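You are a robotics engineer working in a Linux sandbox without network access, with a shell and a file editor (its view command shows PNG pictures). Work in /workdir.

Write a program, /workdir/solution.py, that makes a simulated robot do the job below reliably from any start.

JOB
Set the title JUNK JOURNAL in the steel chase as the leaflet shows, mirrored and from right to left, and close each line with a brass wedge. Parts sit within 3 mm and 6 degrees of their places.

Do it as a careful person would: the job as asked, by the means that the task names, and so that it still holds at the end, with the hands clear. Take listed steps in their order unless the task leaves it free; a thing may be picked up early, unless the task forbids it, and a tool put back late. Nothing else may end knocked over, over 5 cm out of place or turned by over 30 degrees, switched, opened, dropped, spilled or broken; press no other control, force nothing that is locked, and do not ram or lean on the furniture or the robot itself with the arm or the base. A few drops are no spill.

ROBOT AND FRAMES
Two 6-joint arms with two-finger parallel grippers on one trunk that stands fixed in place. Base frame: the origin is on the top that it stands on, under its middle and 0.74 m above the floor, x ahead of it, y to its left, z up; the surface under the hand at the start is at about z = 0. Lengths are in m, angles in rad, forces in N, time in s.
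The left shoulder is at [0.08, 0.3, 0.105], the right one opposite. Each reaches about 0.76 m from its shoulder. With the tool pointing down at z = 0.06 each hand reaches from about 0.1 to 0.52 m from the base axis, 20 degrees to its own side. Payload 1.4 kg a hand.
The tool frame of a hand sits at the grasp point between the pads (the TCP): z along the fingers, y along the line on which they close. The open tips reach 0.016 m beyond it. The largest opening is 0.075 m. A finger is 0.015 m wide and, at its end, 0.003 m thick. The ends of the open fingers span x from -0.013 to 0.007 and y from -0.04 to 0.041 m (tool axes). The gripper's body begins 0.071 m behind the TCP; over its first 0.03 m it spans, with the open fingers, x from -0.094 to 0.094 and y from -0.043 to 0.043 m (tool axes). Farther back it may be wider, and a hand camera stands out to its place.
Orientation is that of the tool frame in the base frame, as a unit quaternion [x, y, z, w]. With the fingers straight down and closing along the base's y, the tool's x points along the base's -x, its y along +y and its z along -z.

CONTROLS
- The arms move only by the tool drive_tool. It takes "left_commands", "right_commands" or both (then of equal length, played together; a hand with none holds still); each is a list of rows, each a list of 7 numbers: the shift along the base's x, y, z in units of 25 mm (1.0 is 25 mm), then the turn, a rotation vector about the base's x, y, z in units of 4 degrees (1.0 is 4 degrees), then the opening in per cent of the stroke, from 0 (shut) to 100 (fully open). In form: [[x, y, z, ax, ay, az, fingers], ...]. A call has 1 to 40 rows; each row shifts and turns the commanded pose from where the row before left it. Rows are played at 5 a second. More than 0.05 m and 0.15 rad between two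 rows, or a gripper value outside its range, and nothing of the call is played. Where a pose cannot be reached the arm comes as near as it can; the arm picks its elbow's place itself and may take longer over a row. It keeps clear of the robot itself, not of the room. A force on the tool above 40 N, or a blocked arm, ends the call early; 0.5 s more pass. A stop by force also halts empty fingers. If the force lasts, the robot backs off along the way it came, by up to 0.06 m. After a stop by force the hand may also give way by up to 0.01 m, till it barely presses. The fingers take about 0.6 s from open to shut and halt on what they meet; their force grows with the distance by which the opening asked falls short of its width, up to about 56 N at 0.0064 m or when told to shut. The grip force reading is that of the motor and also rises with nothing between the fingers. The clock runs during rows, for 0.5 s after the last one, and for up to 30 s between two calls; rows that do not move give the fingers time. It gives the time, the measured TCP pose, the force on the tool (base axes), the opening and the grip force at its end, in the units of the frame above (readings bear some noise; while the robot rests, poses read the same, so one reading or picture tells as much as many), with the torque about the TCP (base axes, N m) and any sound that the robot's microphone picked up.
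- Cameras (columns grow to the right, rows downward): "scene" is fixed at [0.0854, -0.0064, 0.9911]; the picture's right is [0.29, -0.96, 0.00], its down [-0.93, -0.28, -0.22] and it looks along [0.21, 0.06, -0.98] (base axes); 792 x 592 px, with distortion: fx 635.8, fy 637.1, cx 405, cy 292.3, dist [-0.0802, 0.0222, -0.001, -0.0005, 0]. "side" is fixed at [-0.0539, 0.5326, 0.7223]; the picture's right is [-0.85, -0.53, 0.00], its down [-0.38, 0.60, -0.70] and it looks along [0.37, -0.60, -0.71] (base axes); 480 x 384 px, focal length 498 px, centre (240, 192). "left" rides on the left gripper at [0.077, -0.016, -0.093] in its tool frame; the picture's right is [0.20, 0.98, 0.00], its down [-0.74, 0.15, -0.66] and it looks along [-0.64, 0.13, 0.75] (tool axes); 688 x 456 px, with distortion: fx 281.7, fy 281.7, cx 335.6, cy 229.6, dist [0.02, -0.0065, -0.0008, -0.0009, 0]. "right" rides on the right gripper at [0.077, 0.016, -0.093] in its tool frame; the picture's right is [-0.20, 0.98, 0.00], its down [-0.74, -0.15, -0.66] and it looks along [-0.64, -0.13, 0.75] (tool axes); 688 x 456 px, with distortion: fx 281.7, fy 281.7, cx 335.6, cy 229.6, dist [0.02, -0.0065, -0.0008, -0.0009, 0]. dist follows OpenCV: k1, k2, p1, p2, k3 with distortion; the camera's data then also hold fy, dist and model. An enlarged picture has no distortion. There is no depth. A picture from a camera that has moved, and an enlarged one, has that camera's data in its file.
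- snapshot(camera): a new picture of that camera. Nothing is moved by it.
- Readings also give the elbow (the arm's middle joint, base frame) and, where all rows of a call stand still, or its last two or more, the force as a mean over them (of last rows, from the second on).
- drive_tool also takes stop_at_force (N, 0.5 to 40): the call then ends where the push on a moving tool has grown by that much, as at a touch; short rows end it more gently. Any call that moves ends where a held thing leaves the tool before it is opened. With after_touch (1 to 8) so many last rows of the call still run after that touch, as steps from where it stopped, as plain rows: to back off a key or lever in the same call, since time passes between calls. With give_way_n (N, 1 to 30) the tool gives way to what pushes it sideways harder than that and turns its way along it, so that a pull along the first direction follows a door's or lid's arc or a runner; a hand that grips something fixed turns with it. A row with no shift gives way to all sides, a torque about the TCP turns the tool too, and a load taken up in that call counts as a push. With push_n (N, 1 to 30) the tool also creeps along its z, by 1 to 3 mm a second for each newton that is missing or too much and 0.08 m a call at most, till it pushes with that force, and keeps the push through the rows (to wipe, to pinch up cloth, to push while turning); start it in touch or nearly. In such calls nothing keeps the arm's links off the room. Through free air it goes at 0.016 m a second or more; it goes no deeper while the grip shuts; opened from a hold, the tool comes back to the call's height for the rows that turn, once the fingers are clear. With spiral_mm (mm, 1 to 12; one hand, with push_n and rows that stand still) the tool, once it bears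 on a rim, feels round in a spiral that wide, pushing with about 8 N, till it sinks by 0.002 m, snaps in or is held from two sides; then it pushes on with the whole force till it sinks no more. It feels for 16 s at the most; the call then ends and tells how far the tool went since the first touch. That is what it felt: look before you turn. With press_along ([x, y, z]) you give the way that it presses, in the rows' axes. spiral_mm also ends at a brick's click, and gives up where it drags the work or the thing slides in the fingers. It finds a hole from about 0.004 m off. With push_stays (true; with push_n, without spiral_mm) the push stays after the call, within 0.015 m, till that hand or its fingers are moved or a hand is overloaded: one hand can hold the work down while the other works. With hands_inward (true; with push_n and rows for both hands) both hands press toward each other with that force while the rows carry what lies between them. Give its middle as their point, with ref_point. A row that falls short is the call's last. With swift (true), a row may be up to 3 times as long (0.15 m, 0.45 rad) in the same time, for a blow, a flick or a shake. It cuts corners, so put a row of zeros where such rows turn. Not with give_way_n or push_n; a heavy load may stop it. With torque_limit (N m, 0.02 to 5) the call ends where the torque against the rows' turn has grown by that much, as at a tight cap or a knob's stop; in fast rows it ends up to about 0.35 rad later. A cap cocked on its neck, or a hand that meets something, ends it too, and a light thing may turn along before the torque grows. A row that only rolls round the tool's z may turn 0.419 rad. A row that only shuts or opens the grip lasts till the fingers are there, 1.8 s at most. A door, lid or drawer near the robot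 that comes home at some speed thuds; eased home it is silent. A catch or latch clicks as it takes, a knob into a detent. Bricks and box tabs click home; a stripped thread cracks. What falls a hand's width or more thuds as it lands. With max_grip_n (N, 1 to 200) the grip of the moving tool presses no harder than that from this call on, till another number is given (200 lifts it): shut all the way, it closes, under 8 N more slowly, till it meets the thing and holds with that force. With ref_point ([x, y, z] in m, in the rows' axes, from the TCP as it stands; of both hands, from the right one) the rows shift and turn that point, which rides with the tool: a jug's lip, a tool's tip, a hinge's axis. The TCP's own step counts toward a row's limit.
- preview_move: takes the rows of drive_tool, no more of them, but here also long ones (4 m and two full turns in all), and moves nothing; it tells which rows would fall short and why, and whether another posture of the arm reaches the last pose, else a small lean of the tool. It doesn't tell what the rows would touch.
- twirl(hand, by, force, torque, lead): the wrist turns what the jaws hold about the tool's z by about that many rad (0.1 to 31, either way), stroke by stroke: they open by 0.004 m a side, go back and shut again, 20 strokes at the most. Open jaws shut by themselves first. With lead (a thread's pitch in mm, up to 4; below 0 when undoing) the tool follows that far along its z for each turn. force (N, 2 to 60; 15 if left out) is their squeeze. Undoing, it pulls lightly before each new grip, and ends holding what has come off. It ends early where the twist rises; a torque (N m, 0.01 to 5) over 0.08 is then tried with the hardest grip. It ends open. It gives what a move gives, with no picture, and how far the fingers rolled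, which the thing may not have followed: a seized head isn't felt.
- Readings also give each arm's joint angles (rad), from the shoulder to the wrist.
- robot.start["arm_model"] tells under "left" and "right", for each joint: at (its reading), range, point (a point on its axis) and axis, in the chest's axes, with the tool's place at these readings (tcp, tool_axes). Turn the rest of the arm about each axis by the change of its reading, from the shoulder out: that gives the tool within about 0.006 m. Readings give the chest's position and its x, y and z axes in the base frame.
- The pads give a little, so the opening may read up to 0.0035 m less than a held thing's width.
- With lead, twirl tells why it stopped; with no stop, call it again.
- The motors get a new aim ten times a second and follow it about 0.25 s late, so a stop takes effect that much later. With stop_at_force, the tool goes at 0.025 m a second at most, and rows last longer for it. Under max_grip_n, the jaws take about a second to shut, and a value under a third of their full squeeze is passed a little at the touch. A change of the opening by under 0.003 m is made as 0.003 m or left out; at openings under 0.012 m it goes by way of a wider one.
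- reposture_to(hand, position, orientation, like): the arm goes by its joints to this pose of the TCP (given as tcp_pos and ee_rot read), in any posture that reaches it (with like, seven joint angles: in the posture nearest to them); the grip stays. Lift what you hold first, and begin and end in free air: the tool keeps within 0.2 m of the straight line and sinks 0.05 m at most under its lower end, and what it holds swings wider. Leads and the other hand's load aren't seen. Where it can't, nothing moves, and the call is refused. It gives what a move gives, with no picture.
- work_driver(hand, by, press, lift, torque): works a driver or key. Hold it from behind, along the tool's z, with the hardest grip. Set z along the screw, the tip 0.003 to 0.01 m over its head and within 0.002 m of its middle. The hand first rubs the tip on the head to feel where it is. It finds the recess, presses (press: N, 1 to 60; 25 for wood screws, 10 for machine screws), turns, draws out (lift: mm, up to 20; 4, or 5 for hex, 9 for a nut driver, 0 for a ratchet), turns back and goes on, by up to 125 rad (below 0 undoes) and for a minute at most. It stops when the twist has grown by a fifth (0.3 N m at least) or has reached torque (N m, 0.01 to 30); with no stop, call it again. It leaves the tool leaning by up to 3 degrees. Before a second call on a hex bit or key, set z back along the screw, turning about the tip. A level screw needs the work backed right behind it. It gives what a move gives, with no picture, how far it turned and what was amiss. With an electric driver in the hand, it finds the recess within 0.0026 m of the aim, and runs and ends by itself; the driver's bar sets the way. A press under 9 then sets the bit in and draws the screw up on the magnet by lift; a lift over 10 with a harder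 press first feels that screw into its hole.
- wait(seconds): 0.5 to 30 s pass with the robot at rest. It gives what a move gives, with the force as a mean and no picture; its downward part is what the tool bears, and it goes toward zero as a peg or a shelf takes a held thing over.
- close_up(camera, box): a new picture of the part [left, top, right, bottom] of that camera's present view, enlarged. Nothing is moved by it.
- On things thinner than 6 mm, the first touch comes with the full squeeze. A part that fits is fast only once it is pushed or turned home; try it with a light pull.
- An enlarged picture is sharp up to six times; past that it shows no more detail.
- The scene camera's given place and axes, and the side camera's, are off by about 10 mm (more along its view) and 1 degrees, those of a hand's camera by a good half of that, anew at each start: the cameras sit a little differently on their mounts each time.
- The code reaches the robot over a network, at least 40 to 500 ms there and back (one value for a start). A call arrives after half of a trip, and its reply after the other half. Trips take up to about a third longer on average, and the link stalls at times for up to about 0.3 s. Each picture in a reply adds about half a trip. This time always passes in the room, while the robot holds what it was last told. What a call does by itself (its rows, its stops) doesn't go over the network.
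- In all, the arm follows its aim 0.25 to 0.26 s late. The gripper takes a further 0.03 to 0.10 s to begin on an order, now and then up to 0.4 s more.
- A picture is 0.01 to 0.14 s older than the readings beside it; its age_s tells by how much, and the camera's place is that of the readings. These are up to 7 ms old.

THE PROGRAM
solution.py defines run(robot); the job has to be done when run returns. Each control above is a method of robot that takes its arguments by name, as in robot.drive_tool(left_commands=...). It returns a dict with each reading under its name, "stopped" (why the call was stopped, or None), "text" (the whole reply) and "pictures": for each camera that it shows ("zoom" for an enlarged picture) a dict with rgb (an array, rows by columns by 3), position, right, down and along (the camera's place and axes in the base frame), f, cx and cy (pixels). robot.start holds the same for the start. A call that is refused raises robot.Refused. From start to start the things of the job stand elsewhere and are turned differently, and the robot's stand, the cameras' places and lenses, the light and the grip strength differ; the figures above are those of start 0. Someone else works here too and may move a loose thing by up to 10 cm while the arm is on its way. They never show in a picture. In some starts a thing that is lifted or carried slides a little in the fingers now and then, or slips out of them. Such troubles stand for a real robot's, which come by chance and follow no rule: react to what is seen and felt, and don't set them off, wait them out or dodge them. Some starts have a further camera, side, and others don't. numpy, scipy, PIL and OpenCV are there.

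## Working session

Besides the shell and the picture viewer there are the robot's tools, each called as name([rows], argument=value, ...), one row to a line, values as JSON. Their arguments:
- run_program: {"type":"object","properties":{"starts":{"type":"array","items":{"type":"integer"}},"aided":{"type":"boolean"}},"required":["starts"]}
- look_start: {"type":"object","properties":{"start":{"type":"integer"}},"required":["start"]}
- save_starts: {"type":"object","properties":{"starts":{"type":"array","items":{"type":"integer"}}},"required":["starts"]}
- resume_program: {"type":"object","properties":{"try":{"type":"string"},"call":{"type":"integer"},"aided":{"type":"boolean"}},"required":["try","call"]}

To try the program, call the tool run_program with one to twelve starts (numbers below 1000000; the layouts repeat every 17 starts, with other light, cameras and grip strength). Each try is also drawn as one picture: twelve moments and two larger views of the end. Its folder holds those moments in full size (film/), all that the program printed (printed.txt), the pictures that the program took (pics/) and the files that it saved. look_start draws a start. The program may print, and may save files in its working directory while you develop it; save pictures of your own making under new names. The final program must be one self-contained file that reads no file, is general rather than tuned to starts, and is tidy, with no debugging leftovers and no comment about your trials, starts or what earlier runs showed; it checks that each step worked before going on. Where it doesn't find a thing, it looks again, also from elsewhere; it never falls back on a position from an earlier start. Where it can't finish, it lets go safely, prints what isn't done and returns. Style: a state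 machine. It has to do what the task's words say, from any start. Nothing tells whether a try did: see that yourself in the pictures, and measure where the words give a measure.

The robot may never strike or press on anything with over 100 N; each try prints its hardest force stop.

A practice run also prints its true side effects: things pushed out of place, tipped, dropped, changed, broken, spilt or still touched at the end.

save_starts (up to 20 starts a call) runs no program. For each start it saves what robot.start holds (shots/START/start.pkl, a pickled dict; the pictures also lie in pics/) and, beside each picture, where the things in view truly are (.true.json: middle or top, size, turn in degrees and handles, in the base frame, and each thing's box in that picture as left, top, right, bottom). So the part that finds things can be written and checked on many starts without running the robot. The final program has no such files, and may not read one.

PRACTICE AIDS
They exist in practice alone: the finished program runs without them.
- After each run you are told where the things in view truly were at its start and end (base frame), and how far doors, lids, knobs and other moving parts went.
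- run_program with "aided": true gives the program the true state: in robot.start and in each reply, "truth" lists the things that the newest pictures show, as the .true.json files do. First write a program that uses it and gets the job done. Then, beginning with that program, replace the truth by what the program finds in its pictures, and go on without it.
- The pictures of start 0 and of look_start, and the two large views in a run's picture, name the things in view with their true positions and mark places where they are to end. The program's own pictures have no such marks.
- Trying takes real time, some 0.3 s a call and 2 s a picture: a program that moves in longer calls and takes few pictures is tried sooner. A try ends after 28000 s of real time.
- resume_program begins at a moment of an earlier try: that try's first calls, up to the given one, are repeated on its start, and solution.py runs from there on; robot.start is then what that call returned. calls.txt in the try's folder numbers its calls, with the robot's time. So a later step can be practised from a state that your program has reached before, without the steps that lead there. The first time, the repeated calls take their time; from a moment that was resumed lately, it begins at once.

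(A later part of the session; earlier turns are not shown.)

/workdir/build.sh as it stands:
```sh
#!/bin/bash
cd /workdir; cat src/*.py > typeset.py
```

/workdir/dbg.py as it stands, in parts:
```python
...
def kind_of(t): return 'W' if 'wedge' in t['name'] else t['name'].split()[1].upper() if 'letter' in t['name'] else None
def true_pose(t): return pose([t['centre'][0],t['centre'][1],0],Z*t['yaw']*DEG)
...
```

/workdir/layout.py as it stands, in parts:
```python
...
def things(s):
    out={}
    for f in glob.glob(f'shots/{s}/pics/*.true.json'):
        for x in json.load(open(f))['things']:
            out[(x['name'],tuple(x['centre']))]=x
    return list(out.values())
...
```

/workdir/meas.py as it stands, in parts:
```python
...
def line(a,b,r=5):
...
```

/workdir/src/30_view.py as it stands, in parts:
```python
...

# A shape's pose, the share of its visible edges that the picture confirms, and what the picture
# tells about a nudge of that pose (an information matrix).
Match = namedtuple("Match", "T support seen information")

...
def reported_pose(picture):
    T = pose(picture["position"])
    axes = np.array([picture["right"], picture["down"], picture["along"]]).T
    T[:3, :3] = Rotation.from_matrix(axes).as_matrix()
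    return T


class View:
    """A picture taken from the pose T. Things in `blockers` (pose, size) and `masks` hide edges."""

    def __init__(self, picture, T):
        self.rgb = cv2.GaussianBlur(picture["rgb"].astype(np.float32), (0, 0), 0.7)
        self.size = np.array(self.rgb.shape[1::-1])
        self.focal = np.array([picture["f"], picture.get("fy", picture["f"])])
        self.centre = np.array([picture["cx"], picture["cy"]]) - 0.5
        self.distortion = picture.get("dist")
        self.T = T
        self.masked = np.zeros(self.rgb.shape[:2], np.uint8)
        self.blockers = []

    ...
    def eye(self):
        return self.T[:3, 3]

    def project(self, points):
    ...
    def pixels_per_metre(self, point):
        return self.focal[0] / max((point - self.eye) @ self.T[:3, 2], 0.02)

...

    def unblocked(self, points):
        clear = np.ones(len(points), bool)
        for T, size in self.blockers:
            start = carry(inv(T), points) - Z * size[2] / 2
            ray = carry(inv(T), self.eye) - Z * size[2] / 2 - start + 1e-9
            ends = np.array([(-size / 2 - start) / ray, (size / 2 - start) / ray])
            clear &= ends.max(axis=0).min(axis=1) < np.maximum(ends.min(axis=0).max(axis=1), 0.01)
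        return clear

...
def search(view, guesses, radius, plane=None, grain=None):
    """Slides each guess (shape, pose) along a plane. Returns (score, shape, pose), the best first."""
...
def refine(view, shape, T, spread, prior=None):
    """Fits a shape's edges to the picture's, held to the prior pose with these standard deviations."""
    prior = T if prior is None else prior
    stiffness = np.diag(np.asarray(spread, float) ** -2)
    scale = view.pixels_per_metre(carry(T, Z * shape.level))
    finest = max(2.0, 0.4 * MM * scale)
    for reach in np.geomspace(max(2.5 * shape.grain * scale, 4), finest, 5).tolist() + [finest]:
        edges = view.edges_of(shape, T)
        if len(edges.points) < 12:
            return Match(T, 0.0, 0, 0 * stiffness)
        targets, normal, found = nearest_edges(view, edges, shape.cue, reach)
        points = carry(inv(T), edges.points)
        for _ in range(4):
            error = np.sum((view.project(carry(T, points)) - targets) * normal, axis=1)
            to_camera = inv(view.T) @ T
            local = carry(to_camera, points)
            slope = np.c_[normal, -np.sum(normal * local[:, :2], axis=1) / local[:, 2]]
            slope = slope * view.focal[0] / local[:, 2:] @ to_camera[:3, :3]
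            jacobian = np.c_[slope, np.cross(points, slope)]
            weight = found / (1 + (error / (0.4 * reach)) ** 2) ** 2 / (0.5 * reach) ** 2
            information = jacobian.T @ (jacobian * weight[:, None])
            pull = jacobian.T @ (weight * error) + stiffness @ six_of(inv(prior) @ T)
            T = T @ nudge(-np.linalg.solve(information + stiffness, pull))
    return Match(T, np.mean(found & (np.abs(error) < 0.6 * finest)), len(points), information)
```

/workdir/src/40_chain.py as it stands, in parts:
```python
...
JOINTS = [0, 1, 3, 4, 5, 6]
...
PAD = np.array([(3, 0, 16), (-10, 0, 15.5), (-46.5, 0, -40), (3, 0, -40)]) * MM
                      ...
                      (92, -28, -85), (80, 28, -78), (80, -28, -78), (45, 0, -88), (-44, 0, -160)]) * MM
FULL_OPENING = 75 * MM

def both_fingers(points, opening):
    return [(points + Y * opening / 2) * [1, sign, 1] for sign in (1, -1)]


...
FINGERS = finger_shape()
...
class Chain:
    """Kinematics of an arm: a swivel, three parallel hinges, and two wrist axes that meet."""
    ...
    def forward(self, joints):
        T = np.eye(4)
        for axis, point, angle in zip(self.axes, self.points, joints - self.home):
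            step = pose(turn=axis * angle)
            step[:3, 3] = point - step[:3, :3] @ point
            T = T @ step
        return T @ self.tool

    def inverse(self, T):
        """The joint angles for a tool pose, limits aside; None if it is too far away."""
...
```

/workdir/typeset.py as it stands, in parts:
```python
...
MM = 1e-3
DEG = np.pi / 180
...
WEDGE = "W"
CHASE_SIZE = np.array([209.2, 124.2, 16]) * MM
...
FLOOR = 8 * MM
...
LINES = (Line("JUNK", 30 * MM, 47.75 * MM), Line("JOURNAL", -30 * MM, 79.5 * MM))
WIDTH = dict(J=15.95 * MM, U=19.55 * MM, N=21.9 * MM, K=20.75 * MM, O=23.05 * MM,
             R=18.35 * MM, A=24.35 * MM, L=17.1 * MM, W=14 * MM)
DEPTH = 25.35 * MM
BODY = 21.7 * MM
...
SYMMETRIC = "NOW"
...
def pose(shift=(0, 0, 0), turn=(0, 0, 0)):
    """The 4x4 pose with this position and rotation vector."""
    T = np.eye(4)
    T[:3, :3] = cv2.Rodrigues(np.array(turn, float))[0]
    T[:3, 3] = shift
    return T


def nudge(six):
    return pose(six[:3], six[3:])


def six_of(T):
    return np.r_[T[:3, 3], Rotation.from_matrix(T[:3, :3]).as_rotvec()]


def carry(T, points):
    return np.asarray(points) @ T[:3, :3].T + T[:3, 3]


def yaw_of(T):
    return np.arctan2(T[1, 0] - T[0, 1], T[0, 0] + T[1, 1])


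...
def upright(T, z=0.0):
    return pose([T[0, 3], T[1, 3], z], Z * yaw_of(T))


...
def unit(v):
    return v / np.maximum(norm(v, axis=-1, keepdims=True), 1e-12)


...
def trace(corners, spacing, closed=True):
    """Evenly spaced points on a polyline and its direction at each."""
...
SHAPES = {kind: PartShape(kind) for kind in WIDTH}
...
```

```bash
cd /workdir && python3 - <<'E'
s=open('src/40_chain.py').read()
a=s.index("PAD = ");b=s.index("FULL_OPENING")
s=s[:a]+'''PAD = np.array([(6.3, 0, 16), (-6.7, 0, 15.5), (-43.2, 0, -40), (6.3, 0, -40)]) * MM
FINGER_BACK = np.array([(6.6, 3, 15), (6.8, 7.6, -11.5), (6.7, 20.7, -43)]) * MM
FINGER_ROOT = np.array([(7, 0, -66), (7, 26, -66), (7, 26, -53), (-57, 26, -66), (-57, 0, -66)]) * MM
HAND_BODY = np.array([(-92, 45, -71), (-92, -45, -71), (8, 50, -66), (8, -50, -66), (94, 28, -90),
                      (94, -28, -90), (78, 28, -76), (78, -28, -76), (45, 0, -88)]) * MM
'''+s[b:]
open('src/40_chain.py','w').write(s)
s=open('src/30_view.py').read()
s=s.replace('''# A shape's pose, the share of its visible edges that the picture confirms, and what the picture
# tells about a nudge of that pose (an information matrix).
Match = namedtuple("Match", "T support seen information")''','''# A shape, its pose, the share of its visible edges that the picture confirms, and the share visible.
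Match = namedtuple("Match", "shape T support seen")''')
s=s.replace("return Match(T, 0.0, 0, 0 * stiffness)","return Match(shape, T, 0.0, 0.0)")
s=s.replace("    return Match(T, np.mean(found & (np.abs(error) < 0.6 * finest)), len(points), information)\n",'''    seen = len(points) / len(shape.outline(carry(inv(T), view.eye)).points)
    return Match(shape, T, np.mean(found & (np.abs(error) < 0.6 * finest)), seen)


def locate(view, guesses, radius, spread, tries=3, **options):
    """The best refined match among the guesses."""
    best = search(view, guesses, radius, **options)[:tries]
    return max((refine(view, shape, T, spread) for _, shape, T in best), key=merit_of)


def merit_of(match):
    return match.support * min(1, match.seen / 0.25)


def turns_of(shape, T, degrees):
    return [(shape, pose(T[:3, 3], Z * angle * DEG) @ pose(-T[:3, 3]) @ T) for angle in degrees]


def zoom_box(view, point, half):
    """The box of a whole picture that shows `half` metres above and below a point."""
    reach = view.size / view.size[1] * half * view.pixels_per_metre(point)
    reach = np.clip(reach, view.size / 12, view.size / 2)
    middle = np.clip(view.project(point), reach, view.size - reach)
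    return [int(v) for v in (*(middle - reach), *(middle + reach))]
''')
s=s.replace('''    def __init__(self, picture, T):
''','''    def __init__(self, picture, T, blockers=()):
''').replace("self.blockers = []","self.blockers = blockers")
s=s.replace('''    def unblocked(self, points):''','''    def mask(self, corners):
        """Hides what lies behind a convex body."""
        hull = cv2.convexHull(np.clip(self.project(corners), -9999, 9999).astype(np.int32))
        cv2.fillConvexPoly(self.masked, hull, 1)
        cv2.polylines(self.masked, [hull], True, 1, int(3 + 1.2 * MM * self.focal[0] / 0.13))

    def unblocked(self, points):''')
open('src/30_view.py','w').write(s)
E
cat > src/50_arm.py <<'E'

# ---------------------------------------------------------------- driving and calibrating the arms

SIDES = ("left", "right")
DEAD_BAND = np.array([5, 12, 9, 5, 7, 5]) * 1e-3
TRAVEL_HEIGHT = 48 * MM


class Interrupted(Exception):
    """A move ended before its last row."""


class Calibration:
    """A Kalman filter for each arm's joint offsets and camera mount, and for the chase's place."""
    CHASE = slice(24, 27)

    def __init__(self):
        arm = [0.015] * 3 + [0.035] * 3 + [0.8 * MM] * 3 + [0.004] * 3
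        self.state = np.zeros(27)
        self.covariance = np.diag(np.square(arm + arm + [0.0] * 3))

    def offsets(self, side):
        return self.state[12 * SIDES.index(side):][:6]

    def mount(self, side):
        return nudge(self.state[12 * SIDES.index(side):][6:12])

    @property
    def chase(self):
        x, y, yaw = self.state[self.CHASE]
        return pose([x, y, 0], Z * yaw)

    def put_chase(self, T, doubt):
        self.state[self.CHASE] = T[0, 3], T[1, 3], yaw_of(T)
        self.covariance[self.CHASE] = self.covariance[:, self.CHASE] = 0
        self.covariance[self.CHASE, self.CHASE] = np.diag(np.square([doubt, doubt, 2 * doubt]))

    def update(self, residual, noise):
        """Moves the state so that residual() shrinks, unless it is too far off to be believed."""
        prior = self.state.copy()
        for _ in range(2):
            here, error, columns = self.state, residual(), []
            for step in np.eye(len(prior)) * 1e-6:
                self.state = here + step
                columns.append((residual() - error) / 1e-6)
            jacobian = np.array(columns).T
            spread = jacobian @ self.covariance @ jacobian.T + np.diag(np.square(noise))
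            surprise = jacobian @ (here - prior) - error
            gain = self.covariance @ jacobian.T @ inv(spread)
            self.state = prior + gain @ surprise
        if surprise @ inv(spread) @ surprise > 50:
            self.state = prior
            return False
        self.covariance -= gain @ spread @ gain.T
        self.covariance += np.diag(np.square(([5e-4] * 6 + [0] * 6) * 2 + [0.2 * MM, 0.2 * MM, 5e-4]))
        return True


class Arm:
    """One arm. All poses are true tool poses as far as the calibration knows them."""

    def __init__(self, robot, side, calibration):
        self.robot, self.side, self.calibration = robot, side, calibration
        self.chain = Chain(robot.start["arm_model"][side], np.array(robot.start["chest position"]))
        self.reading = robot.start
        self.command = self.joints
        self.lag = np.zeros(6)
        self.grip = self.opening
        self.bracket = inv(self.chain.tool) @ reported_pose(robot.start["pictures"][side])
        self.lens = View(robot.start["pictures"][side], np.eye(4))
        self.is_calibrated = False

    @property
    def joints(self):
        return np.array(self.reading[self.side + "_joint angles"])[JOINTS]

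    @property
    def opening(self):
        return self.reading[self.side + "_opening"]

    @property
    def tool(self):
        return self.chain.forward(self.joints + self.calibration.offsets(self.side))

    @property
    def camera(self):
        return self.tool @ self.bracket @ self.calibration.mount(self.side)

    def solve(self, T):
        """The joint readings at which the tool has the pose T; None if it is out of reach."""
        joints = self.chain.inverse(T)
        if joints is None:
            return None
        joints = joints - self.calibration.offsets(self.side)
        return joints if self.chain.slack(joints) > 0.02 else None

    def play(self, path, **options):
        """Sends joint waypoints as rows, one waypoint a row."""
        poses = [self.chain.forward(joints) for joints in [self.command, *path]]
        rows = [np.r_[(b[:3, 3] - a[:3, 3]) / 0.025, six_of(b @ inv(a))[3:] / (4 * DEG),
                      np.clip(100 * self.grip / FULL_OPENING, 0, 100)].tolist()
                for a, b in zip(poses, poses[1:])]
        for first in range(0, len(rows), 40):
            rows_by_name = {self.side + "_commands": rows[first:first + 40]}
            self.reading = self.robot.drive_tool(**rows_by_name, **options)
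            if self.reading["stopped"] or "out of reach" in self.reading["text"]:
                self.command, self.lag = self.joints, np.zeros(6)
                raise Interrupted(self.reading["stopped"] or "out of reach")
        self.command = path[-1]

    def ramp(self, start, end, stride):
        a, b = self.chain.forward(start), self.chain.forward(end)
        step = six_of(inv(a) @ b)
        length = max(norm(step[:3]), 0.22 * norm(step[3:]), 0.25 * np.abs(end - start).max())
        return np.linspace(start, end, int(length / stride) + 2)[1:]

    def reach(self, T):
        joints = self.solve(T)
        if joints is None:
            raise Interrupted("out of reach")
        return joints

    def move(self, T, stride=10 * MM, **options):
        """A short move. Each joint is led by its dead band, so that the tool keeps to the line."""
        start, end = self.joints, self.reach(T)
        lead = self.lag + 0.8 * DEAD_BAND * np.clip((end - start) / 2e-3, -1, 1)
        self.play([start + lead, *(self.ramp(start, end, stride) + lead)], **options)

    def settle(self, T, tolerance=0.5 * MM, rounds=3):
        """Comes to rest at a near pose: a dying wobble frees the joints from their friction."""
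        goal = self.reach(T)
        wobble = np.repeat([1.35, -1.25, 1.1, -1.0, 0.85, -0.7, 0.5, 0], 2)
        for _ in range(rounds):
            signs = np.where(goal < self.joints, -1, 1)
            aim = goal + self.lag
            path = self.ramp(self.command, aim, 8 * MM)[:-1]
            self.play([*path, *(aim + np.outer(wobble, signs * DEAD_BAND))])
            self.lag = np.clip(self.lag + 0.8 * (goal - self.joints), -0.03, 0.03)
            if norm(self.tool[:3, 3] - T[:3, 3]) < tolerance:
                break

    def set_grip(self, opening, **options):
        self.grip = opening
        self.play([self.command] * 4, **options)

    def look(self, point=None, half=32 * MM, blockers=()):
        """A picture from the hand's camera: the whole of it, or a close-up of a point."""
        if point is None:
            picture = self.robot.snapshot(camera=self.side)["pictures"][self.side]
        else:
            self.lens.T = self.camera
            box = zoom_box(self.lens, point, half)
            picture = self.robot.close_up(camera=self.side, box=box)["pictures"]["zoom"]
        view = View(picture, self.camera, blockers)
        tip = np.r_[PAD, FINGER_BACK[:2], PAD[1:2] + Y * 3 * MM]
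        root = np.r_[PAD[2:], FINGER_BACK[1:], FINGER_ROOT]
        for body in [*both_fingers(tip, self.opening), *both_fingers(root, self.opening), HAND_BODY[:4]]:
            view.mask(carry(self.tool, body))
        return view

    def find_fingers(self):
        """Corrects the camera's place on the hand by where it sees the open fingers."""
        view = View(self.robot.snapshot(camera=self.side)["pictures"][self.side], self.bracket)
        guesses = [(FINGERS, pose(unit(view.eye) * k * MM)) for k in range(-24, 25, 2)]
        across = pose(-view.eye) @ view.T
        match = locate(view, guesses, 20 * MM, [7 * MM] * 3 + [0.012] * 3, plane=across)
        if match.support > 0.65:
            self.bracket = inv(match.T) @ self.bracket
        return match.support > 0.65

    def learn_from_chase(self, T):
        """Takes in that the camera sees the chase at T."""
        seen = inv(self.camera) @ T

        def residual():
            return six_of(inv(self.tool) @ self.calibration.chase @ inv(self.camera @ seen) @ self.tool)

        return self.calibration.update(residual, [1.2 * MM] * 3 + [0.4 * DEG] * 3)

    def learn_from_table(self, T):
        """Takes in that the camera sees a part at T which stands upright on the table."""
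        seen = inv(self.camera) @ T
        self.calibration.update(lambda: (self.camera @ seen)[2, [0, 1, 3]], [DEG, DEG, 1.5 * MM])

E
cat > src/60_plan.py <<'E'

# ---------------------------------------------------------------- planning

HAND_DOWN = pose(turn=Y * np.pi)
HALF_TURN = pose(turn=Z * np.pi)
GRASP_DEPTH = 11.5 * MM
LEAFLET_SLOPE = 0.6

Place = namedtuple("Place", "kind line T")
Plan = namedtuple("Plan", "cost arm part start hold opening goal is_final")


@dataclass(eq=False)
class Part:
    kind: str
    T: np.ndarray

    @property
    def shape(self):
        return SHAPES[self.kind]


def places_of(line):
    """The parts' places in the chase's frame: side by side, the line centred in its slot."""
    kinds, gap = line.text + WEDGE, 0.2 * MM
    edge = (sum(WIDTH[kind] + gap for kind in kinds) - gap) / 2
    for kind in kinds:
        yield Place(kind, line, pose([edge - WIDTH[kind] / 2, line.y, FLOOR]))
        edge -= WIDTH[kind] + gap


PLACES = [place for line in LINES for place in places_of(line)]


def raised(T, height):
    return pose(Z * height) @ T


def pad_below(hold, level):
    """The corners of the piece of a pad that is lower than a level, for a tool pose."""
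    pad = carry(hold, PAD)
    cuts = [a + (b - a) * (level - a[2]) / (b[2] - a[2]) for a, b in (pad[[1, 2]], pad[[0, 3]])]
    return np.array([pad[0], pad[1], *cuts])


def hold_for(kind, flip, lean):
    """The tool's pose on an upright part, the pads on its front and back and clear of its neighbour."""
    hold = pose(turn=Z * flip) @ HAND_DOWN @ pose(turn=Y * lean)
    hold[2, 3] = BODY - GRASP_DEPTH - carry(hold, PAD)[:, 2].min()
    pad = pad_below(hold, BODY)[:, 0]
    tip_middle = pad[:2].mean()
    hold[0, 3] = min(-(tip_middle + pad.mean()) / 2, WIDTH[kind] / 2 - pad.max())
    return hold, abs(hold[0, 3] + tip_middle) / WIDTH[kind]


def distance_to_box(points, T, size):
    """How far points lie beside a box; those above it count as far away."""
    local = carry(inv(T), points)
    beside = np.abs(local[:, :2]) - size[:2] / 2
    distance = norm(np.maximum(beside, 0), axis=1) + np.minimum(beside.max(axis=1), 0)
    return np.min(distance[local[:, 2] < size[2] + 1 * MM], initial=1)


class Planner:
    """Chooses grasps and paths that keep the hands off the leaflets, the posts and other things."""

    def __init__(self, arms):
        self.arms = arms
        self.far_edge = 0.47
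        self.posts = [(np.zeros(2), 0.055, 0.07), (np.zeros(2), 0.03, 0.3)]
        self.posts += [(arm.chain.points[0, :2], 0.058, 0.17) for arm in arms]

    def hand_points(self, arm, T):
        wrist = carry(T, arm.chain.wrist_in_tool)
        outward = unit((wrist - arm.chain.points[0]) * [1, 1, 0])
        fingers = both_fingers(np.r_[PAD, FINGER_ROOT], 40 * MM)
        return np.vstack([carry(T, np.vstack([HAND_BODY, *fingers])), wrist + 0.09 * outward - 0.03 * Z])

    def room(self, arm, T, far_edge):
        """The hand's least distance from the leaflets and posts, and the way that leads off them."""
        points = self.hand_points(arm, T)
        gaps = [(np.min(far_edge + LEAFLET_SLOPE * points[:, 2] - points[:, 0]), -X)]
        for centre, radius, height in self.posts:
            away = points[points[:, 2] < height, :2] - centre
            if len(away):
                gaps.append((norm(away, axis=1).min() - radius, np.r_[unit(T[:2, 3] - centre), 0]))
        return min(gaps, key=lambda gap: gap[0])

    def far_edge_at(self, T):
        return max(self.far_edge, T[0, 3] + 0.035)

    @staticmethod
    def above(T):
        """The tool pose over T from which it is safe to travel."""
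        return raised(T, max(0, TRAVEL_HEIGHT + 10 * MM - carry(T, PAD)[:, 2].min()))

    def cost(self, arm, T):
        """How awkward it is to work at a tool pose; infinite if it can't be done."""
        postures = [arm.solve(T), arm.solve(self.above(T))]
        if any(joints is None for joints in postures) or carry(T, HAND_BODY)[:, 2].min() < 36 * MM:
            return np.inf
        slack = min(map(arm.chain.slack, postures))
        gap, _ = self.room(arm, T, self.far_edge_at(T))
        if slack < 0.05 or gap < -8 * MM:
            return np.inf
        return 6 * max(0, 0.15 - slack) + 100 * max(0, 15 * MM - gap)

    @staticmethod
    def opening_for(T, width, boxes):
        """The widest opening with which the fingers come down beside other things, and its cost."""
        pad = pad_below(T, carry(T, PAD)[:, 2].min() + 15 * MM)
        outline = carry(inv(T), np.vstack([trace(pad, 3 * MM)[0], pad]))
        for play in (8 * MM, 6 * MM, 4 * MM, 2.5 * MM):
            fingers = np.vstack([np.vstack(both_fingers(outline + Y * thick, width + 2 * play))
                                 for thick in (0, 5 * MM)])
            gap = min((distance_to_box(carry(T, fingers), *box) for box in boxes), default=1)
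            if gap > play / 2:
                break
        return width + 2 * play, 50 * (8 * MM - play) + 400 * max(0, 1 * MM - gap)

    def holds(self, kind):
        for arm, flip, lean in product(self.arms, (0, np.pi), np.array([0, 10, -10, 20, -20, 30, -30]) * DEG):
            hold, off_centre = hold_for(kind, flip, lean)
            yield arm, hold, 3 * lean ** 2 + 4 * max(0, off_centre - 0.15)

    def plans(self, part, goal, boxes, spots):
        """Ways to bring a part to its goal, or else to a spot from which it can be brought there."""
        starts = [part.T, part.T @ HALF_TURN] if part.kind in SYMMETRIC else [part.T]
        picks, puts = [], []
        for arm, hold, cost in self.holds(part.kind):
            puts.append((cost + self.cost(arm, goal @ hold), arm, hold))
            for start in starts:
                effort = cost + self.cost(arm, start @ hold)
                if effort < np.inf:
                    opening, squeeze = self.opening_for(start @ hold, DEPTH, boxes)
                    picks.append(Plan(effort + squeeze, arm, part, start, hold, opening, goal, True))
        plans = [pick._replace(cost=pick.cost + self.cost(pick.arm, goal @ pick.hold)) for pick in picks]
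        if min((plan.cost for plan in plans), default=np.inf) > 2.5:
            picks = sorted(picks, key=lambda pick: pick.cost)[:6]
            puts = sorted(puts, key=lambda put: put[0])[:4]
            for spot, yaw in product(spots, np.arange(12) * 30 * DEG):
                stop = pose(spot, Z * yaw)
                onward = min(cost + self.cost(arm, stop @ hold) for cost, arm, hold in puts)
                onward += 2.5 + 2 * (norm(spot - part.T[:3, 3]) + norm(spot - goal[:3, 3]))
                if onward < np.inf:
                    plans += [pick._replace(cost=pick.cost + onward + self.cost(pick.arm, stop @ pick.hold),
                                            goal=stop, is_final=False) for pick in picks]
        return [plan for plan in plans if plan.cost < np.inf]

    def route(self, arm, T):
        """Waypoints from where the arm is to T, bent around whatever the plain way would come near."""
        path = arm.ramp(arm.joints, arm.reach(T), 20 * MM)
        far_edges = np.linspace(self.far_edge_at(arm.tool), self.far_edge_at(T), len(path))
        waypoints = [arm.command]
        for k, joints in enumerate(path[:-1]):
            freedom = min(k + 1, len(path) - 1 - k) * 12 * MM
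            between = arm.chain.forward(joints + arm.calibration.offsets(arm.side))
            gap, way = self.room(arm, between, far_edges[k] - 3 * freedom)
            shift = way * np.clip(min(20 * MM, freedom) - gap, 0, freedom) if way[0] > -1 else 0 * way
            gap = self.room(arm, between, max(self.far_edge, far_edges[k] - freedom))[0]
            shift = shift - X * np.clip(15 * MM - gap, 0, freedom) * (way[0] == -1)
            shift[2] = max(0, TRAVEL_HEIGHT + 10 * MM - self.hand_points(arm, between)[:, 2].min())
            bent = arm.solve(pose(shift) @ between)
            waypoints.append((joints if bent is None else bent) + arm.lag)
        waypoints.append(path[-1] + arm.lag)
        return [joints for a, b in zip(waypoints, waypoints[1:]) for joints in arm.ramp(a, b, 30 * MM)]

E
./build.sh; cat > p1.py <<'E'
from dbg import *
import pickle,layout,time,sys,types
for s in range(17):
    d=pickle.load(open(f'shots/{s}/start.pkl','rb'));rb=types.SimpleNamespace(start=d);cal=Calibration()
    arms=[Arm(rb,sd,cal) for sd in SIDES];P=Planner(arms);TH=layout.things(s)
    C=true_pose([x for x in TH if 'chase' in x['name']][0]);parts=[Part(kind_of(t),true_pose(t)) for t in TH if kind_of(t)]
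    out=[];t0=time.time()
    for pl in PLACES:
        for hop in range(3):
            best=None
            for p in [p for p in parts if p.kind==pl.kind]:
                boxes=[(o.T,o.shape.size) for o in parts if o is not p]+[(C,CHASE_SIZE)]
                spots=[p.T[:3,3]]+[np.array([x,y,0]) for x in (.2,.26) for y in (-.08,0,.08,-.25)]
                for q in P.plans(p,C@pl.T,boxes,spots):
                    if best is None or q.cost<best.cost:best=q
            if best is None: out.append(pl.kind+':NONE');break
            lean=np.degrees(np.arcsin(-best.hold[2,0]))
            out.append('%s%s%s%+.0f/%.1f'%(pl.kind,'' if best.is_final else '~',best.arm.side[0],lean,best.cost))
            if best.is_final: parts.remove(best.part);break
            best.part.T=best.goal
    print(s,' '.join(out),'%.0fs'%(time.time()-t0))
E
python3 p1.py
```

```text
0 Jr+20/0.4 Ur+20/0.4 Nl+20/0.4 Kl+0/0.0 Wl+20/0.4 Jr+20/0.4 Or+20/0.4 U~l+0/2.9 Ul+10/0.1 R~l+0/3.1 Rl+10/0.1 Nl+20/0.4 Ar+10/0.1 Lr+10/0.1 Wr+20/0.4 1s
1 Jl+0/0.0 Ul+10/0.1 Nr+10/0.1 Kl+10/0.1 Wr+10/0.6 Jr+10/0.2 Ol+20/0.4 Ul+0/0.0 Rl+0/0.0 Nl+10/0.1 A~r+0/3.4 Al+10/0.1 Ll+10/0.1 W~r+0/3.7 Wl+10/0.3 1s
2 Jr+0/0.0 Ur+0/0.0 Nr+10/0.1 Kr+10/0.1 Wr+0/0.0 Jr+10/0.1 Or+0/0.0 Ur+0/0.0 Rr+0/0.0 Nr+10/0.1 Ar+10/0.3 Lr+10/0.4 Wr+0/0.0 0s
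3 Jl+30/0.8 Ur+0/0.0 Nr+0/0.0 Kr+0/0.5 Wr+0/0.0 J:NONE Or+0/0.0 Ul+20/0.4 Rr+0/0.0 Nr+10/0.1 A~r+10/2.9 Ar+0/0.0 L~l+10/2.9 Lr+0/0.0 Wr+0/0.0 1s
4 Jr+0/0.0 Ur+0/0.0 Nr+0/0.0 Kr+0/0.0 Wr+0/0.0 Jr-10/1.8 Or+0/0.0 Ur+10/0.1 Rr+10/0.1 Nr+10/0.2 Ar+0/0.0 Lr+0/0.0 Wr+0/0.0 0s
5 Jr+10/0.1 Ul+10/0.1 Nr+10/0.1 Kl+10/0.1 Wl+20/0.4 J~l+0/3.3 Jr+0/0.0 Ol+30/1.1 Ul+10/0.1 Rl+10/0.2 Nr+20/0.4 A~r+20/3.6 Al+0/0.0 Ll+10/0.1 Wr+10/0.1 1s
6 Jl+10/0.1 Ul+10/0.1 Nr+10/0.1 K~l+0/3.2 Kr+10/0.1 Wr+20/0.4 Jl+20/0.4 Ol+20/0.4 Ur+30/0.8 Rl+30/0.9 Nr+20/0.4 Ar+20/0.4 Lr-10/0.3 Wr-10/0.1 1s
7 Jr+0/0.0 Ur+0/0.0 Nr+0/0.0 K:NONE Wr+0/0.0 Jr+10/0.1 Or+10/0.1 Ur+10/0.1 Rr+10/0.1 Nr+0/0.0 Ar-10/0.5 Lr+20/0.4 Wr+0/0.0 1s
8 Jl+10/0.1 Ur+0/0.0 Nr+0/0.0 Kl+10/0.1 Wr+10/0.1 J~r+10/2.8 Jr+0/0.0 Or+10/0.1 Ul+10/0.1 Rl+10/0.1 Nl+0/0.0 A~r+0/2.9 Al+0/0.0 Lr+0/0.0 Wl+20/0.4 1s
9 Jr+0/0.0 Ur+10/0.1 Nr+0/0.0 Kr+0/0.0 Wr+0/0.0 Jr+10/0.1 Or+10/0.1 Ur+0/0.2 Rr+10/0.5 Nr+20/0.4 Ar+0/0.0 Lr+10/0.1 Wr+0/0.0 0s
10 Jr+0/0.1 U~l+0/3.0 Ul+10/0.1 Nl+10/0.1 Kr+10/0.2 Wr+10/0.4 J~l+0/2.9 Jr+0/0.0 Or+0/0.0 U~l+10/3.2 Ul+10/0.1 Rr+10/0.1 Nr+20/0.4 Ar+10/0.1 L~l+0/3.0 Ll+10/0.1 Wr+10/0.1 2s
11 Jr+10/0.1 Ur+0/0.0 Nr+0/0.0 Kr+0/0.0 Wr+0/0.0 Jr+10/0.1 Or+0/0.0 Ur+0/0.0 Rr+0/0.0 Nr+0/0.0 Ar+0/0.0 Lr+10/0.1 Wr-20/0.4 0s
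12 Jr-10/2.4 Ul+10/0.1 Nr+20/0.4 K~r+10/3.5 Kl+0/0.0 Wl+20/0.4 J~l+0/3.1 Jr+0/0.2 Or+20/0.4 Ul+0/0.7 Rl+10/0.1 Nr+20/0.4 Ar+10/0.1 Ll+10/0.1 Wr+20/0.7 1s
13 Jl+20/0.4 Ul+10/0.1 Nr+10/0.1 Kl+0/0.0 Wr+20/0.4 Jr+10/0.2 Or+10/0.1 Ul+20/0.4 Rl+10/0.3 Nr+0/0.0 Al+10/0.1 Lr+10/0.1 Wr+20/0.4 0s
14 Jr+10/0.1 Ur+0/0.0 Nr+0/0.0 Kr+0/0.0 Wr+0/0.0 Jr+10/0.2 Or+10/0.1 Ur+10/0.1 Rr+0/0.0 Nr+0/0.0 Ar+0/0.0 Lr+0/0.0 Wr+0/0.0 0s
15 Jr+0/0.4 Ul+10/0.4 Nl+10/0.1 Kl+10/0.1 Wl+20/0.4 J~l+0/3.1 Jl+10/0.1 Or+0/0.0 Ur+10/0.6 Rl+10/0.1 Nr+20/0.4 A~r+0/2.9 Al+0/0.0 Lr+10/0.3 Wr+10/0.2 1s
16 Jr+10/0.1 Ur+10/0.1 Nr+10/0.1 Kr+10/0.1 Wr+20/0.7 Jl+20/0.4 Or+0/0.0 Ul+10/0.1 Rl+10/0.1 Nr+10/0.1 A~r+20/3.6 Al+0/0.0 Ll+10/0.1 Wr+10/0.1 1s
```

```bash
cd /workdir && cat > src/60_plan.py <<'E'

# ---------------------------------------------------------------- planning

HAND_DOWN = pose(turn=Y * np.pi)
HALF_TURN = pose(turn=Z * np.pi)
GRASP_DEPTH = 11.5 * MM
LEAFLET_SLOPE = 0.6
# The turns that lay a part on its foot, on each of its four sides, and on its face.
RESTS = [pose(turn=turn * np.pi / 2) for turn in (0 * X, X, -X, Y, -Y, 2 * Y)]

Place = namedtuple("Place", "kind line T")
# `hold` is the tool's pose in the part's frame, and `start` the part's pose that it is meant for.
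Plan = namedtuple("Plan", "cost arm part start hold width opening goal is_final")


def resting(kind, rest):
    """A part's pose when it lies like that at the origin of a level surface, and the box around it."""
    size = SHAPES[kind].size
    box = np.abs(rest[:3, :3]) @ size
    return pose(Z * box[2] / 2) @ rest @ pose(-Z * size[2] / 2), box


@dataclass(eq=False)
class Part:
    kind: str
    T: np.ndarray

    @property
    def shape(self):
        return SHAPES[self.kind]

    @property
    def box(self):
        return self.T, self.shape.size

    @property
    def centre(self):
        return carry(self.T, Z * BODY / 2)

    @property
    def rest(self):
        return int(np.argmax([rest[2, :3] @ self.T[2, :3] for rest in RESTS]))


def places_of(line):
    """The parts' places in the chase's frame: side by side, the line centred in its slot."""
    kinds, gap = line.text + WEDGE, 0.2 * MM
    edge = (sum(WIDTH[kind] + gap for kind in kinds) - gap) / 2
    for kind in kinds:
        yield Place(kind, line, pose([edge - WIDTH[kind] / 2, line.y, FLOOR]))
        edge -= WIDTH[kind] + gap


PLACES = [place for line in LINES for place in places_of(line)]


def raised(T, height):
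    return pose(Z * height) @ T


def lowest(T, points):
    return carry(T, points)[:, 2].min()


def pad_below(T, level):
    """The corners of the piece of a pad that is lower than a level, for the tool pose T."""
    pad = carry(T, PAD)
    cuts = [a + (b - a) * np.clip((level - a[2]) / max(b[2] - a[2], 1e-6), 0, 0.4)
            for a, b in (pad[[1, 2]], pad[[0, 3]])]
    return np.array([pad[0], pad[1], *cuts])


def holds_for(kind, rest):
    """Tool poses on a resting part: (hold, the width between the pads, cost, fit for the chase)."""
    lying, box = resting(kind, RESTS[rest])
    leans = range(-30, 31, 10) if rest == 0 else range(-60, 61, 10)
    for quarter, lean in product(range(4), leans):
        hold = pose(turn=Z * quarter * np.pi / 2) @ HAND_DOWN @ pose(turn=Y * lean * DEG)
        top = BODY if rest == 0 else box[2]
        hold[2, 3] = max(top - GRASP_DEPTH - (rest > 0) * 4 * MM, 3 * MM) - lowest(hold, PAD)
        along = quarter % 2
        pad = pad_below(hold, top)[:, along]
        tip = pad[:2].mean()
        hold[along, 3] = -(tip + pad.mean()) / 2
        for_chase = rest == 0 and along == 0
        if for_chase:
            hold[0, 3] = min(hold[0, 3], box[0] / 2 - pad.max())
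        off_centre = abs(hold[along, 3] + tip) / box[along]
        cost = (3 if rest == 0 else 0.5) * (lean * DEG) ** 2 + 4 * max(0, off_centre - 0.15)
        yield inv(lying) @ hold, box[1 - along], cost, for_chase


def distance_to_box(points, T, size):
    """How far points lie beside a box; those above it count as far away."""
    local = carry(inv(T), points) - Z * size[2] / 2
    beside = np.abs(local) - size / 2
    distance = norm(np.maximum(beside, 0), axis=1) + np.minimum(beside.max(axis=1), 0)
    top = carry(T, Z * size[2] / 2)[2] + np.abs(T[2, :3]) @ size / 2
    return np.min(distance[points[:, 2] < top + 1 * MM], initial=1)


class Planner:
    """Chooses grasps and paths that keep the hands off the leaflets, the posts and other things."""
    FAR_EDGE = 0.47

    def __init__(self, arms):
        self.arms = arms
        self.posts = [(np.zeros(2), 0.055, 0.07), (np.zeros(2), 0.03, 0.3)]
        self.posts += [(arm.chain.points[0, :2], 0.058, 0.17) for arm in arms]
        self.bulk = np.vstack([HAND_BODY, *both_fingers(FINGER_ROOT, 40 * MM)])

    def room(self, arm, T, far_edge):
        """The hand's least distance from the leaflets and posts, and the way that leads off them."""
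        wrist = carry(T, arm.chain.wrist_in_tool)
        outward = unit((wrist - arm.chain.points[0]) * [1, 1, 0])
        points = np.vstack([carry(T, np.r_[self.bulk, PAD]), wrist + 0.09 * outward - 0.03 * Z])
        gaps = [(np.min(far_edge + LEAFLET_SLOPE * points[:, 2] - points[:, 0]), -X)]
        for centre, radius, height in self.posts:
            away = points[points[:, 2] < height, :2] - centre
            if len(away):
                gaps.append((norm(away, axis=1).min() - radius, np.r_[unit(T[:2, 3] - centre), 0]))
        return min(gaps, key=lambda gap: gap[0])

    def above(self, T):
        """The tool pose over T from which it is safe to travel with a part in the hand."""
        return raised(T, max(0, TRAVEL_HEIGHT - lowest(T, np.r_[self.bulk, PAD])))

    def cost(self, arm, T):
        """How awkward it is to work at a tool pose; infinite if it can't be done."""
        if lowest(T, self.bulk) < 28 * MM or lowest(T, PAD) < 2 * MM:
            return np.inf
        postures = [arm.solve(T), arm.solve(self.above(T))]
        if any(joints is None for joints in postures):
            return np.inf
        slack = min(map(arm.chain.slack, postures))
        gap, _ = self.room(arm, T, max(self.FAR_EDGE, T[0, 3] + 0.035))
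        if slack < 0.05 or gap < -8 * MM:
            return np.inf
        return 6 * max(0, 0.15 - slack) + 100 * max(0, 15 * MM - gap)

    def opening_for(self, T, width, boxes):
        """The widest opening with which the fingers come down beside other things, and its cost."""
        pad = pad_below(T, lowest(T, PAD) + 15 * MM)
        outline = carry(inv(T), np.vstack([trace(pad, 3 * MM)[0], pad]))
        boxes = [box for box in boxes if norm(box[0][:2, 3] - T[:2, 3]) < 0.14 + norm(box[1]) / 2]
        if any(distance_to_box(carry(T, self.bulk) - 8 * MM * Z, *box) < 0.03 for box in boxes):
            return width, np.inf
        for play in (8 * MM, 6 * MM, 4 * MM, 2.5 * MM):
            fingers = np.vstack([np.vstack(both_fingers(outline + Y * thick, width + 2 * play))
                                 for thick in (0, 5 * MM)])
            gap = min((distance_to_box(carry(T, fingers), *box) for box in boxes), default=1)
            if gap > play / 2:
                break
        return width + 2 * play, 50 * (8 * MM - play) + 600 * max(0, 1 * MM - gap)

    def plans(self, part, goal, boxes, spots):
        """Ways to bring a part to its goal, or else to a spot from which it is easier to do."""
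        starts = [part.T, part.T @ HALF_TURN] if part.kind in SYMMETRIC else [part.T]
        picks = []
        for arm, start in product(self.arms, starts):
            for hold, width, cost, for_chase in holds_for(part.kind, Part(part.kind, start).rest):
                cost += self.cost(arm, start @ hold)
                if cost < np.inf:
                    opening, squeeze = self.opening_for(start @ hold, width, boxes)
                    picks.append(Plan(cost + squeeze, arm, part, start, hold, width, opening, goal, for_chase))
        plans = [pick._replace(cost=pick.cost + self.cost(pick.arm, goal @ pick.hold))
                 for pick in picks if pick.is_final]
        if min((plan.cost for plan in plans), default=np.inf) > 2.5:
            plans += self.detours(part, picks, goal, spots)
        return [plan for plan in plans if plan.cost < np.inf]

    def detours(self, part, picks, goal, spots):
        """Plans that put the part down again: turned, nearer to an arm, or tipped toward upright."""
        puts = sorted(((cost + self.cost(arm, goal @ hold), arm, hold) for arm in self.arms
                       for hold, _, cost, for_chase in holds_for(part.kind, 0) if for_chase),
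                      key=lambda put: put[0])[:4]
        for rest in RESTS[1:5] if part.rest == 5 else RESTS[:1]:
            lying, _ = resting(part.kind, rest)
            able = sorted((pick for pick in picks if lowest(lying @ pick.hold, self.bulk) > 28 * MM),
                          key=lambda pick: pick.cost)[:8]
            for spot, yaw in product(spots, np.arange(12) * 30 * DEG):
                stop = pose(spot, Z * yaw) @ lying
                onward = 2.5 + 2 * (norm(spot - part.T[:3, 3]) + norm(spot - goal[:3, 3]))
                if part.rest < 5:
                    onward += min(cost + self.cost(arm, stop @ hold) for cost, arm, hold in puts)
                for pick in able if onward < np.inf else ():
                    yield pick._replace(cost=pick.cost + onward + self.cost(pick.arm, stop @ pick.hold),
                                        goal=stop, is_final=False)

    def route(self, arm, T):
        """Waypoints from where the arm is to T, bent around whatever the plain way would come near."""
        path = arm.ramp(arm.joints, arm.reach(T), 20 * MM)
        waypoints = [arm.command]
        for k, joints in enumerate(path[:-1]):
            between = arm.chain.forward(joints + arm.calibration.offsets(arm.side))
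            gap, way = self.room(arm, between, self.FAR_EDGE)
            freedom = min(k + 1, len(path) - 1 - k) * 25 * MM
            bent = arm.solve(self.above(pose(way * np.clip(15 * MM - gap, 0, freedom)) @ between))
            waypoints.append((joints if bent is None else bent) + arm.lag)
        waypoints.append(path[-1] + arm.lag)
        return [joints for a, b in zip(waypoints, waypoints[1:]) for joints in arm.ramp(a, b, 30 * MM)]

E
sed -i 's/^TRAVEL_HEIGHT = 48 \* MM/TRAVEL_HEIGHT = 58 * MM/' src/50_arm.py
./build.sh; sed -i 's/for s in range(17)/for s in (3,7,12,4,1)/' p1.py; python3 p1.py
```

```text
3 Jl+30/0.8 Ur+0/0.0 Nr+0/0.0 Kr+0/0.5 Wr+0/0.0 J~l+30/4.2 Jr+0/0.0 Or+0/0.0 Ul+20/0.4 Rr+0/0.0 Nr+10/0.1 A~r+10/2.9 Ar+0/0.0 L~l+0/2.8 Lr+0/0.0 Wr+0/0.0 2s
7 Jr+0/0.0 Ur+0/0.0 Nr+0/0.0 K~r+20/3.3 Kr+10/0.1 Wr+0/0.0 Jr+10/0.1 Or+10/0.1 Ur+10/0.1 Rr+10/0.1 Nr+0/0.0 Ar-10/0.5 Lr+20/0.4 Wr+0/0.0 1s
12 Jr-10/2.4 Ul+10/0.1 Nr+20/0.4 K~r+10/3.5 Kl+0/0.0 Wl+20/0.4 J~l+0/3.1 Jr+0/0.2 Or+20/0.4 Ul+0/0.7 Rl+10/0.1 Nr+20/0.4 Ar+10/0.1 Ll+10/0.1 Wr+20/0.7 1s
4 Jr+0/0.0 Ur+0/0.0 Nr+0/0.0 Kr+0/0.0 Wr+0/0.0 Jr-10/1.8 Or+0/0.0 Ur+10/0.1 Rr+10/0.1 Nr+10/0.2 Ar+0/0.0 Lr+0/0.0 Wr+0/0.0 1s
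1 Jl+0/0.0 Ul+10/0.1 Nr+10/0.1 Kl+10/0.1 Wr+10/0.6 Jr+10/0.2 Ol+20/0.4 Ul+0/0.0 Rl+0/0.0 Nl+10/0.1 A~r+0/3.4 Al+10/0.1 Ll+10/0.1 W~r+0/3.7 Wl+10/0.3 1s
```

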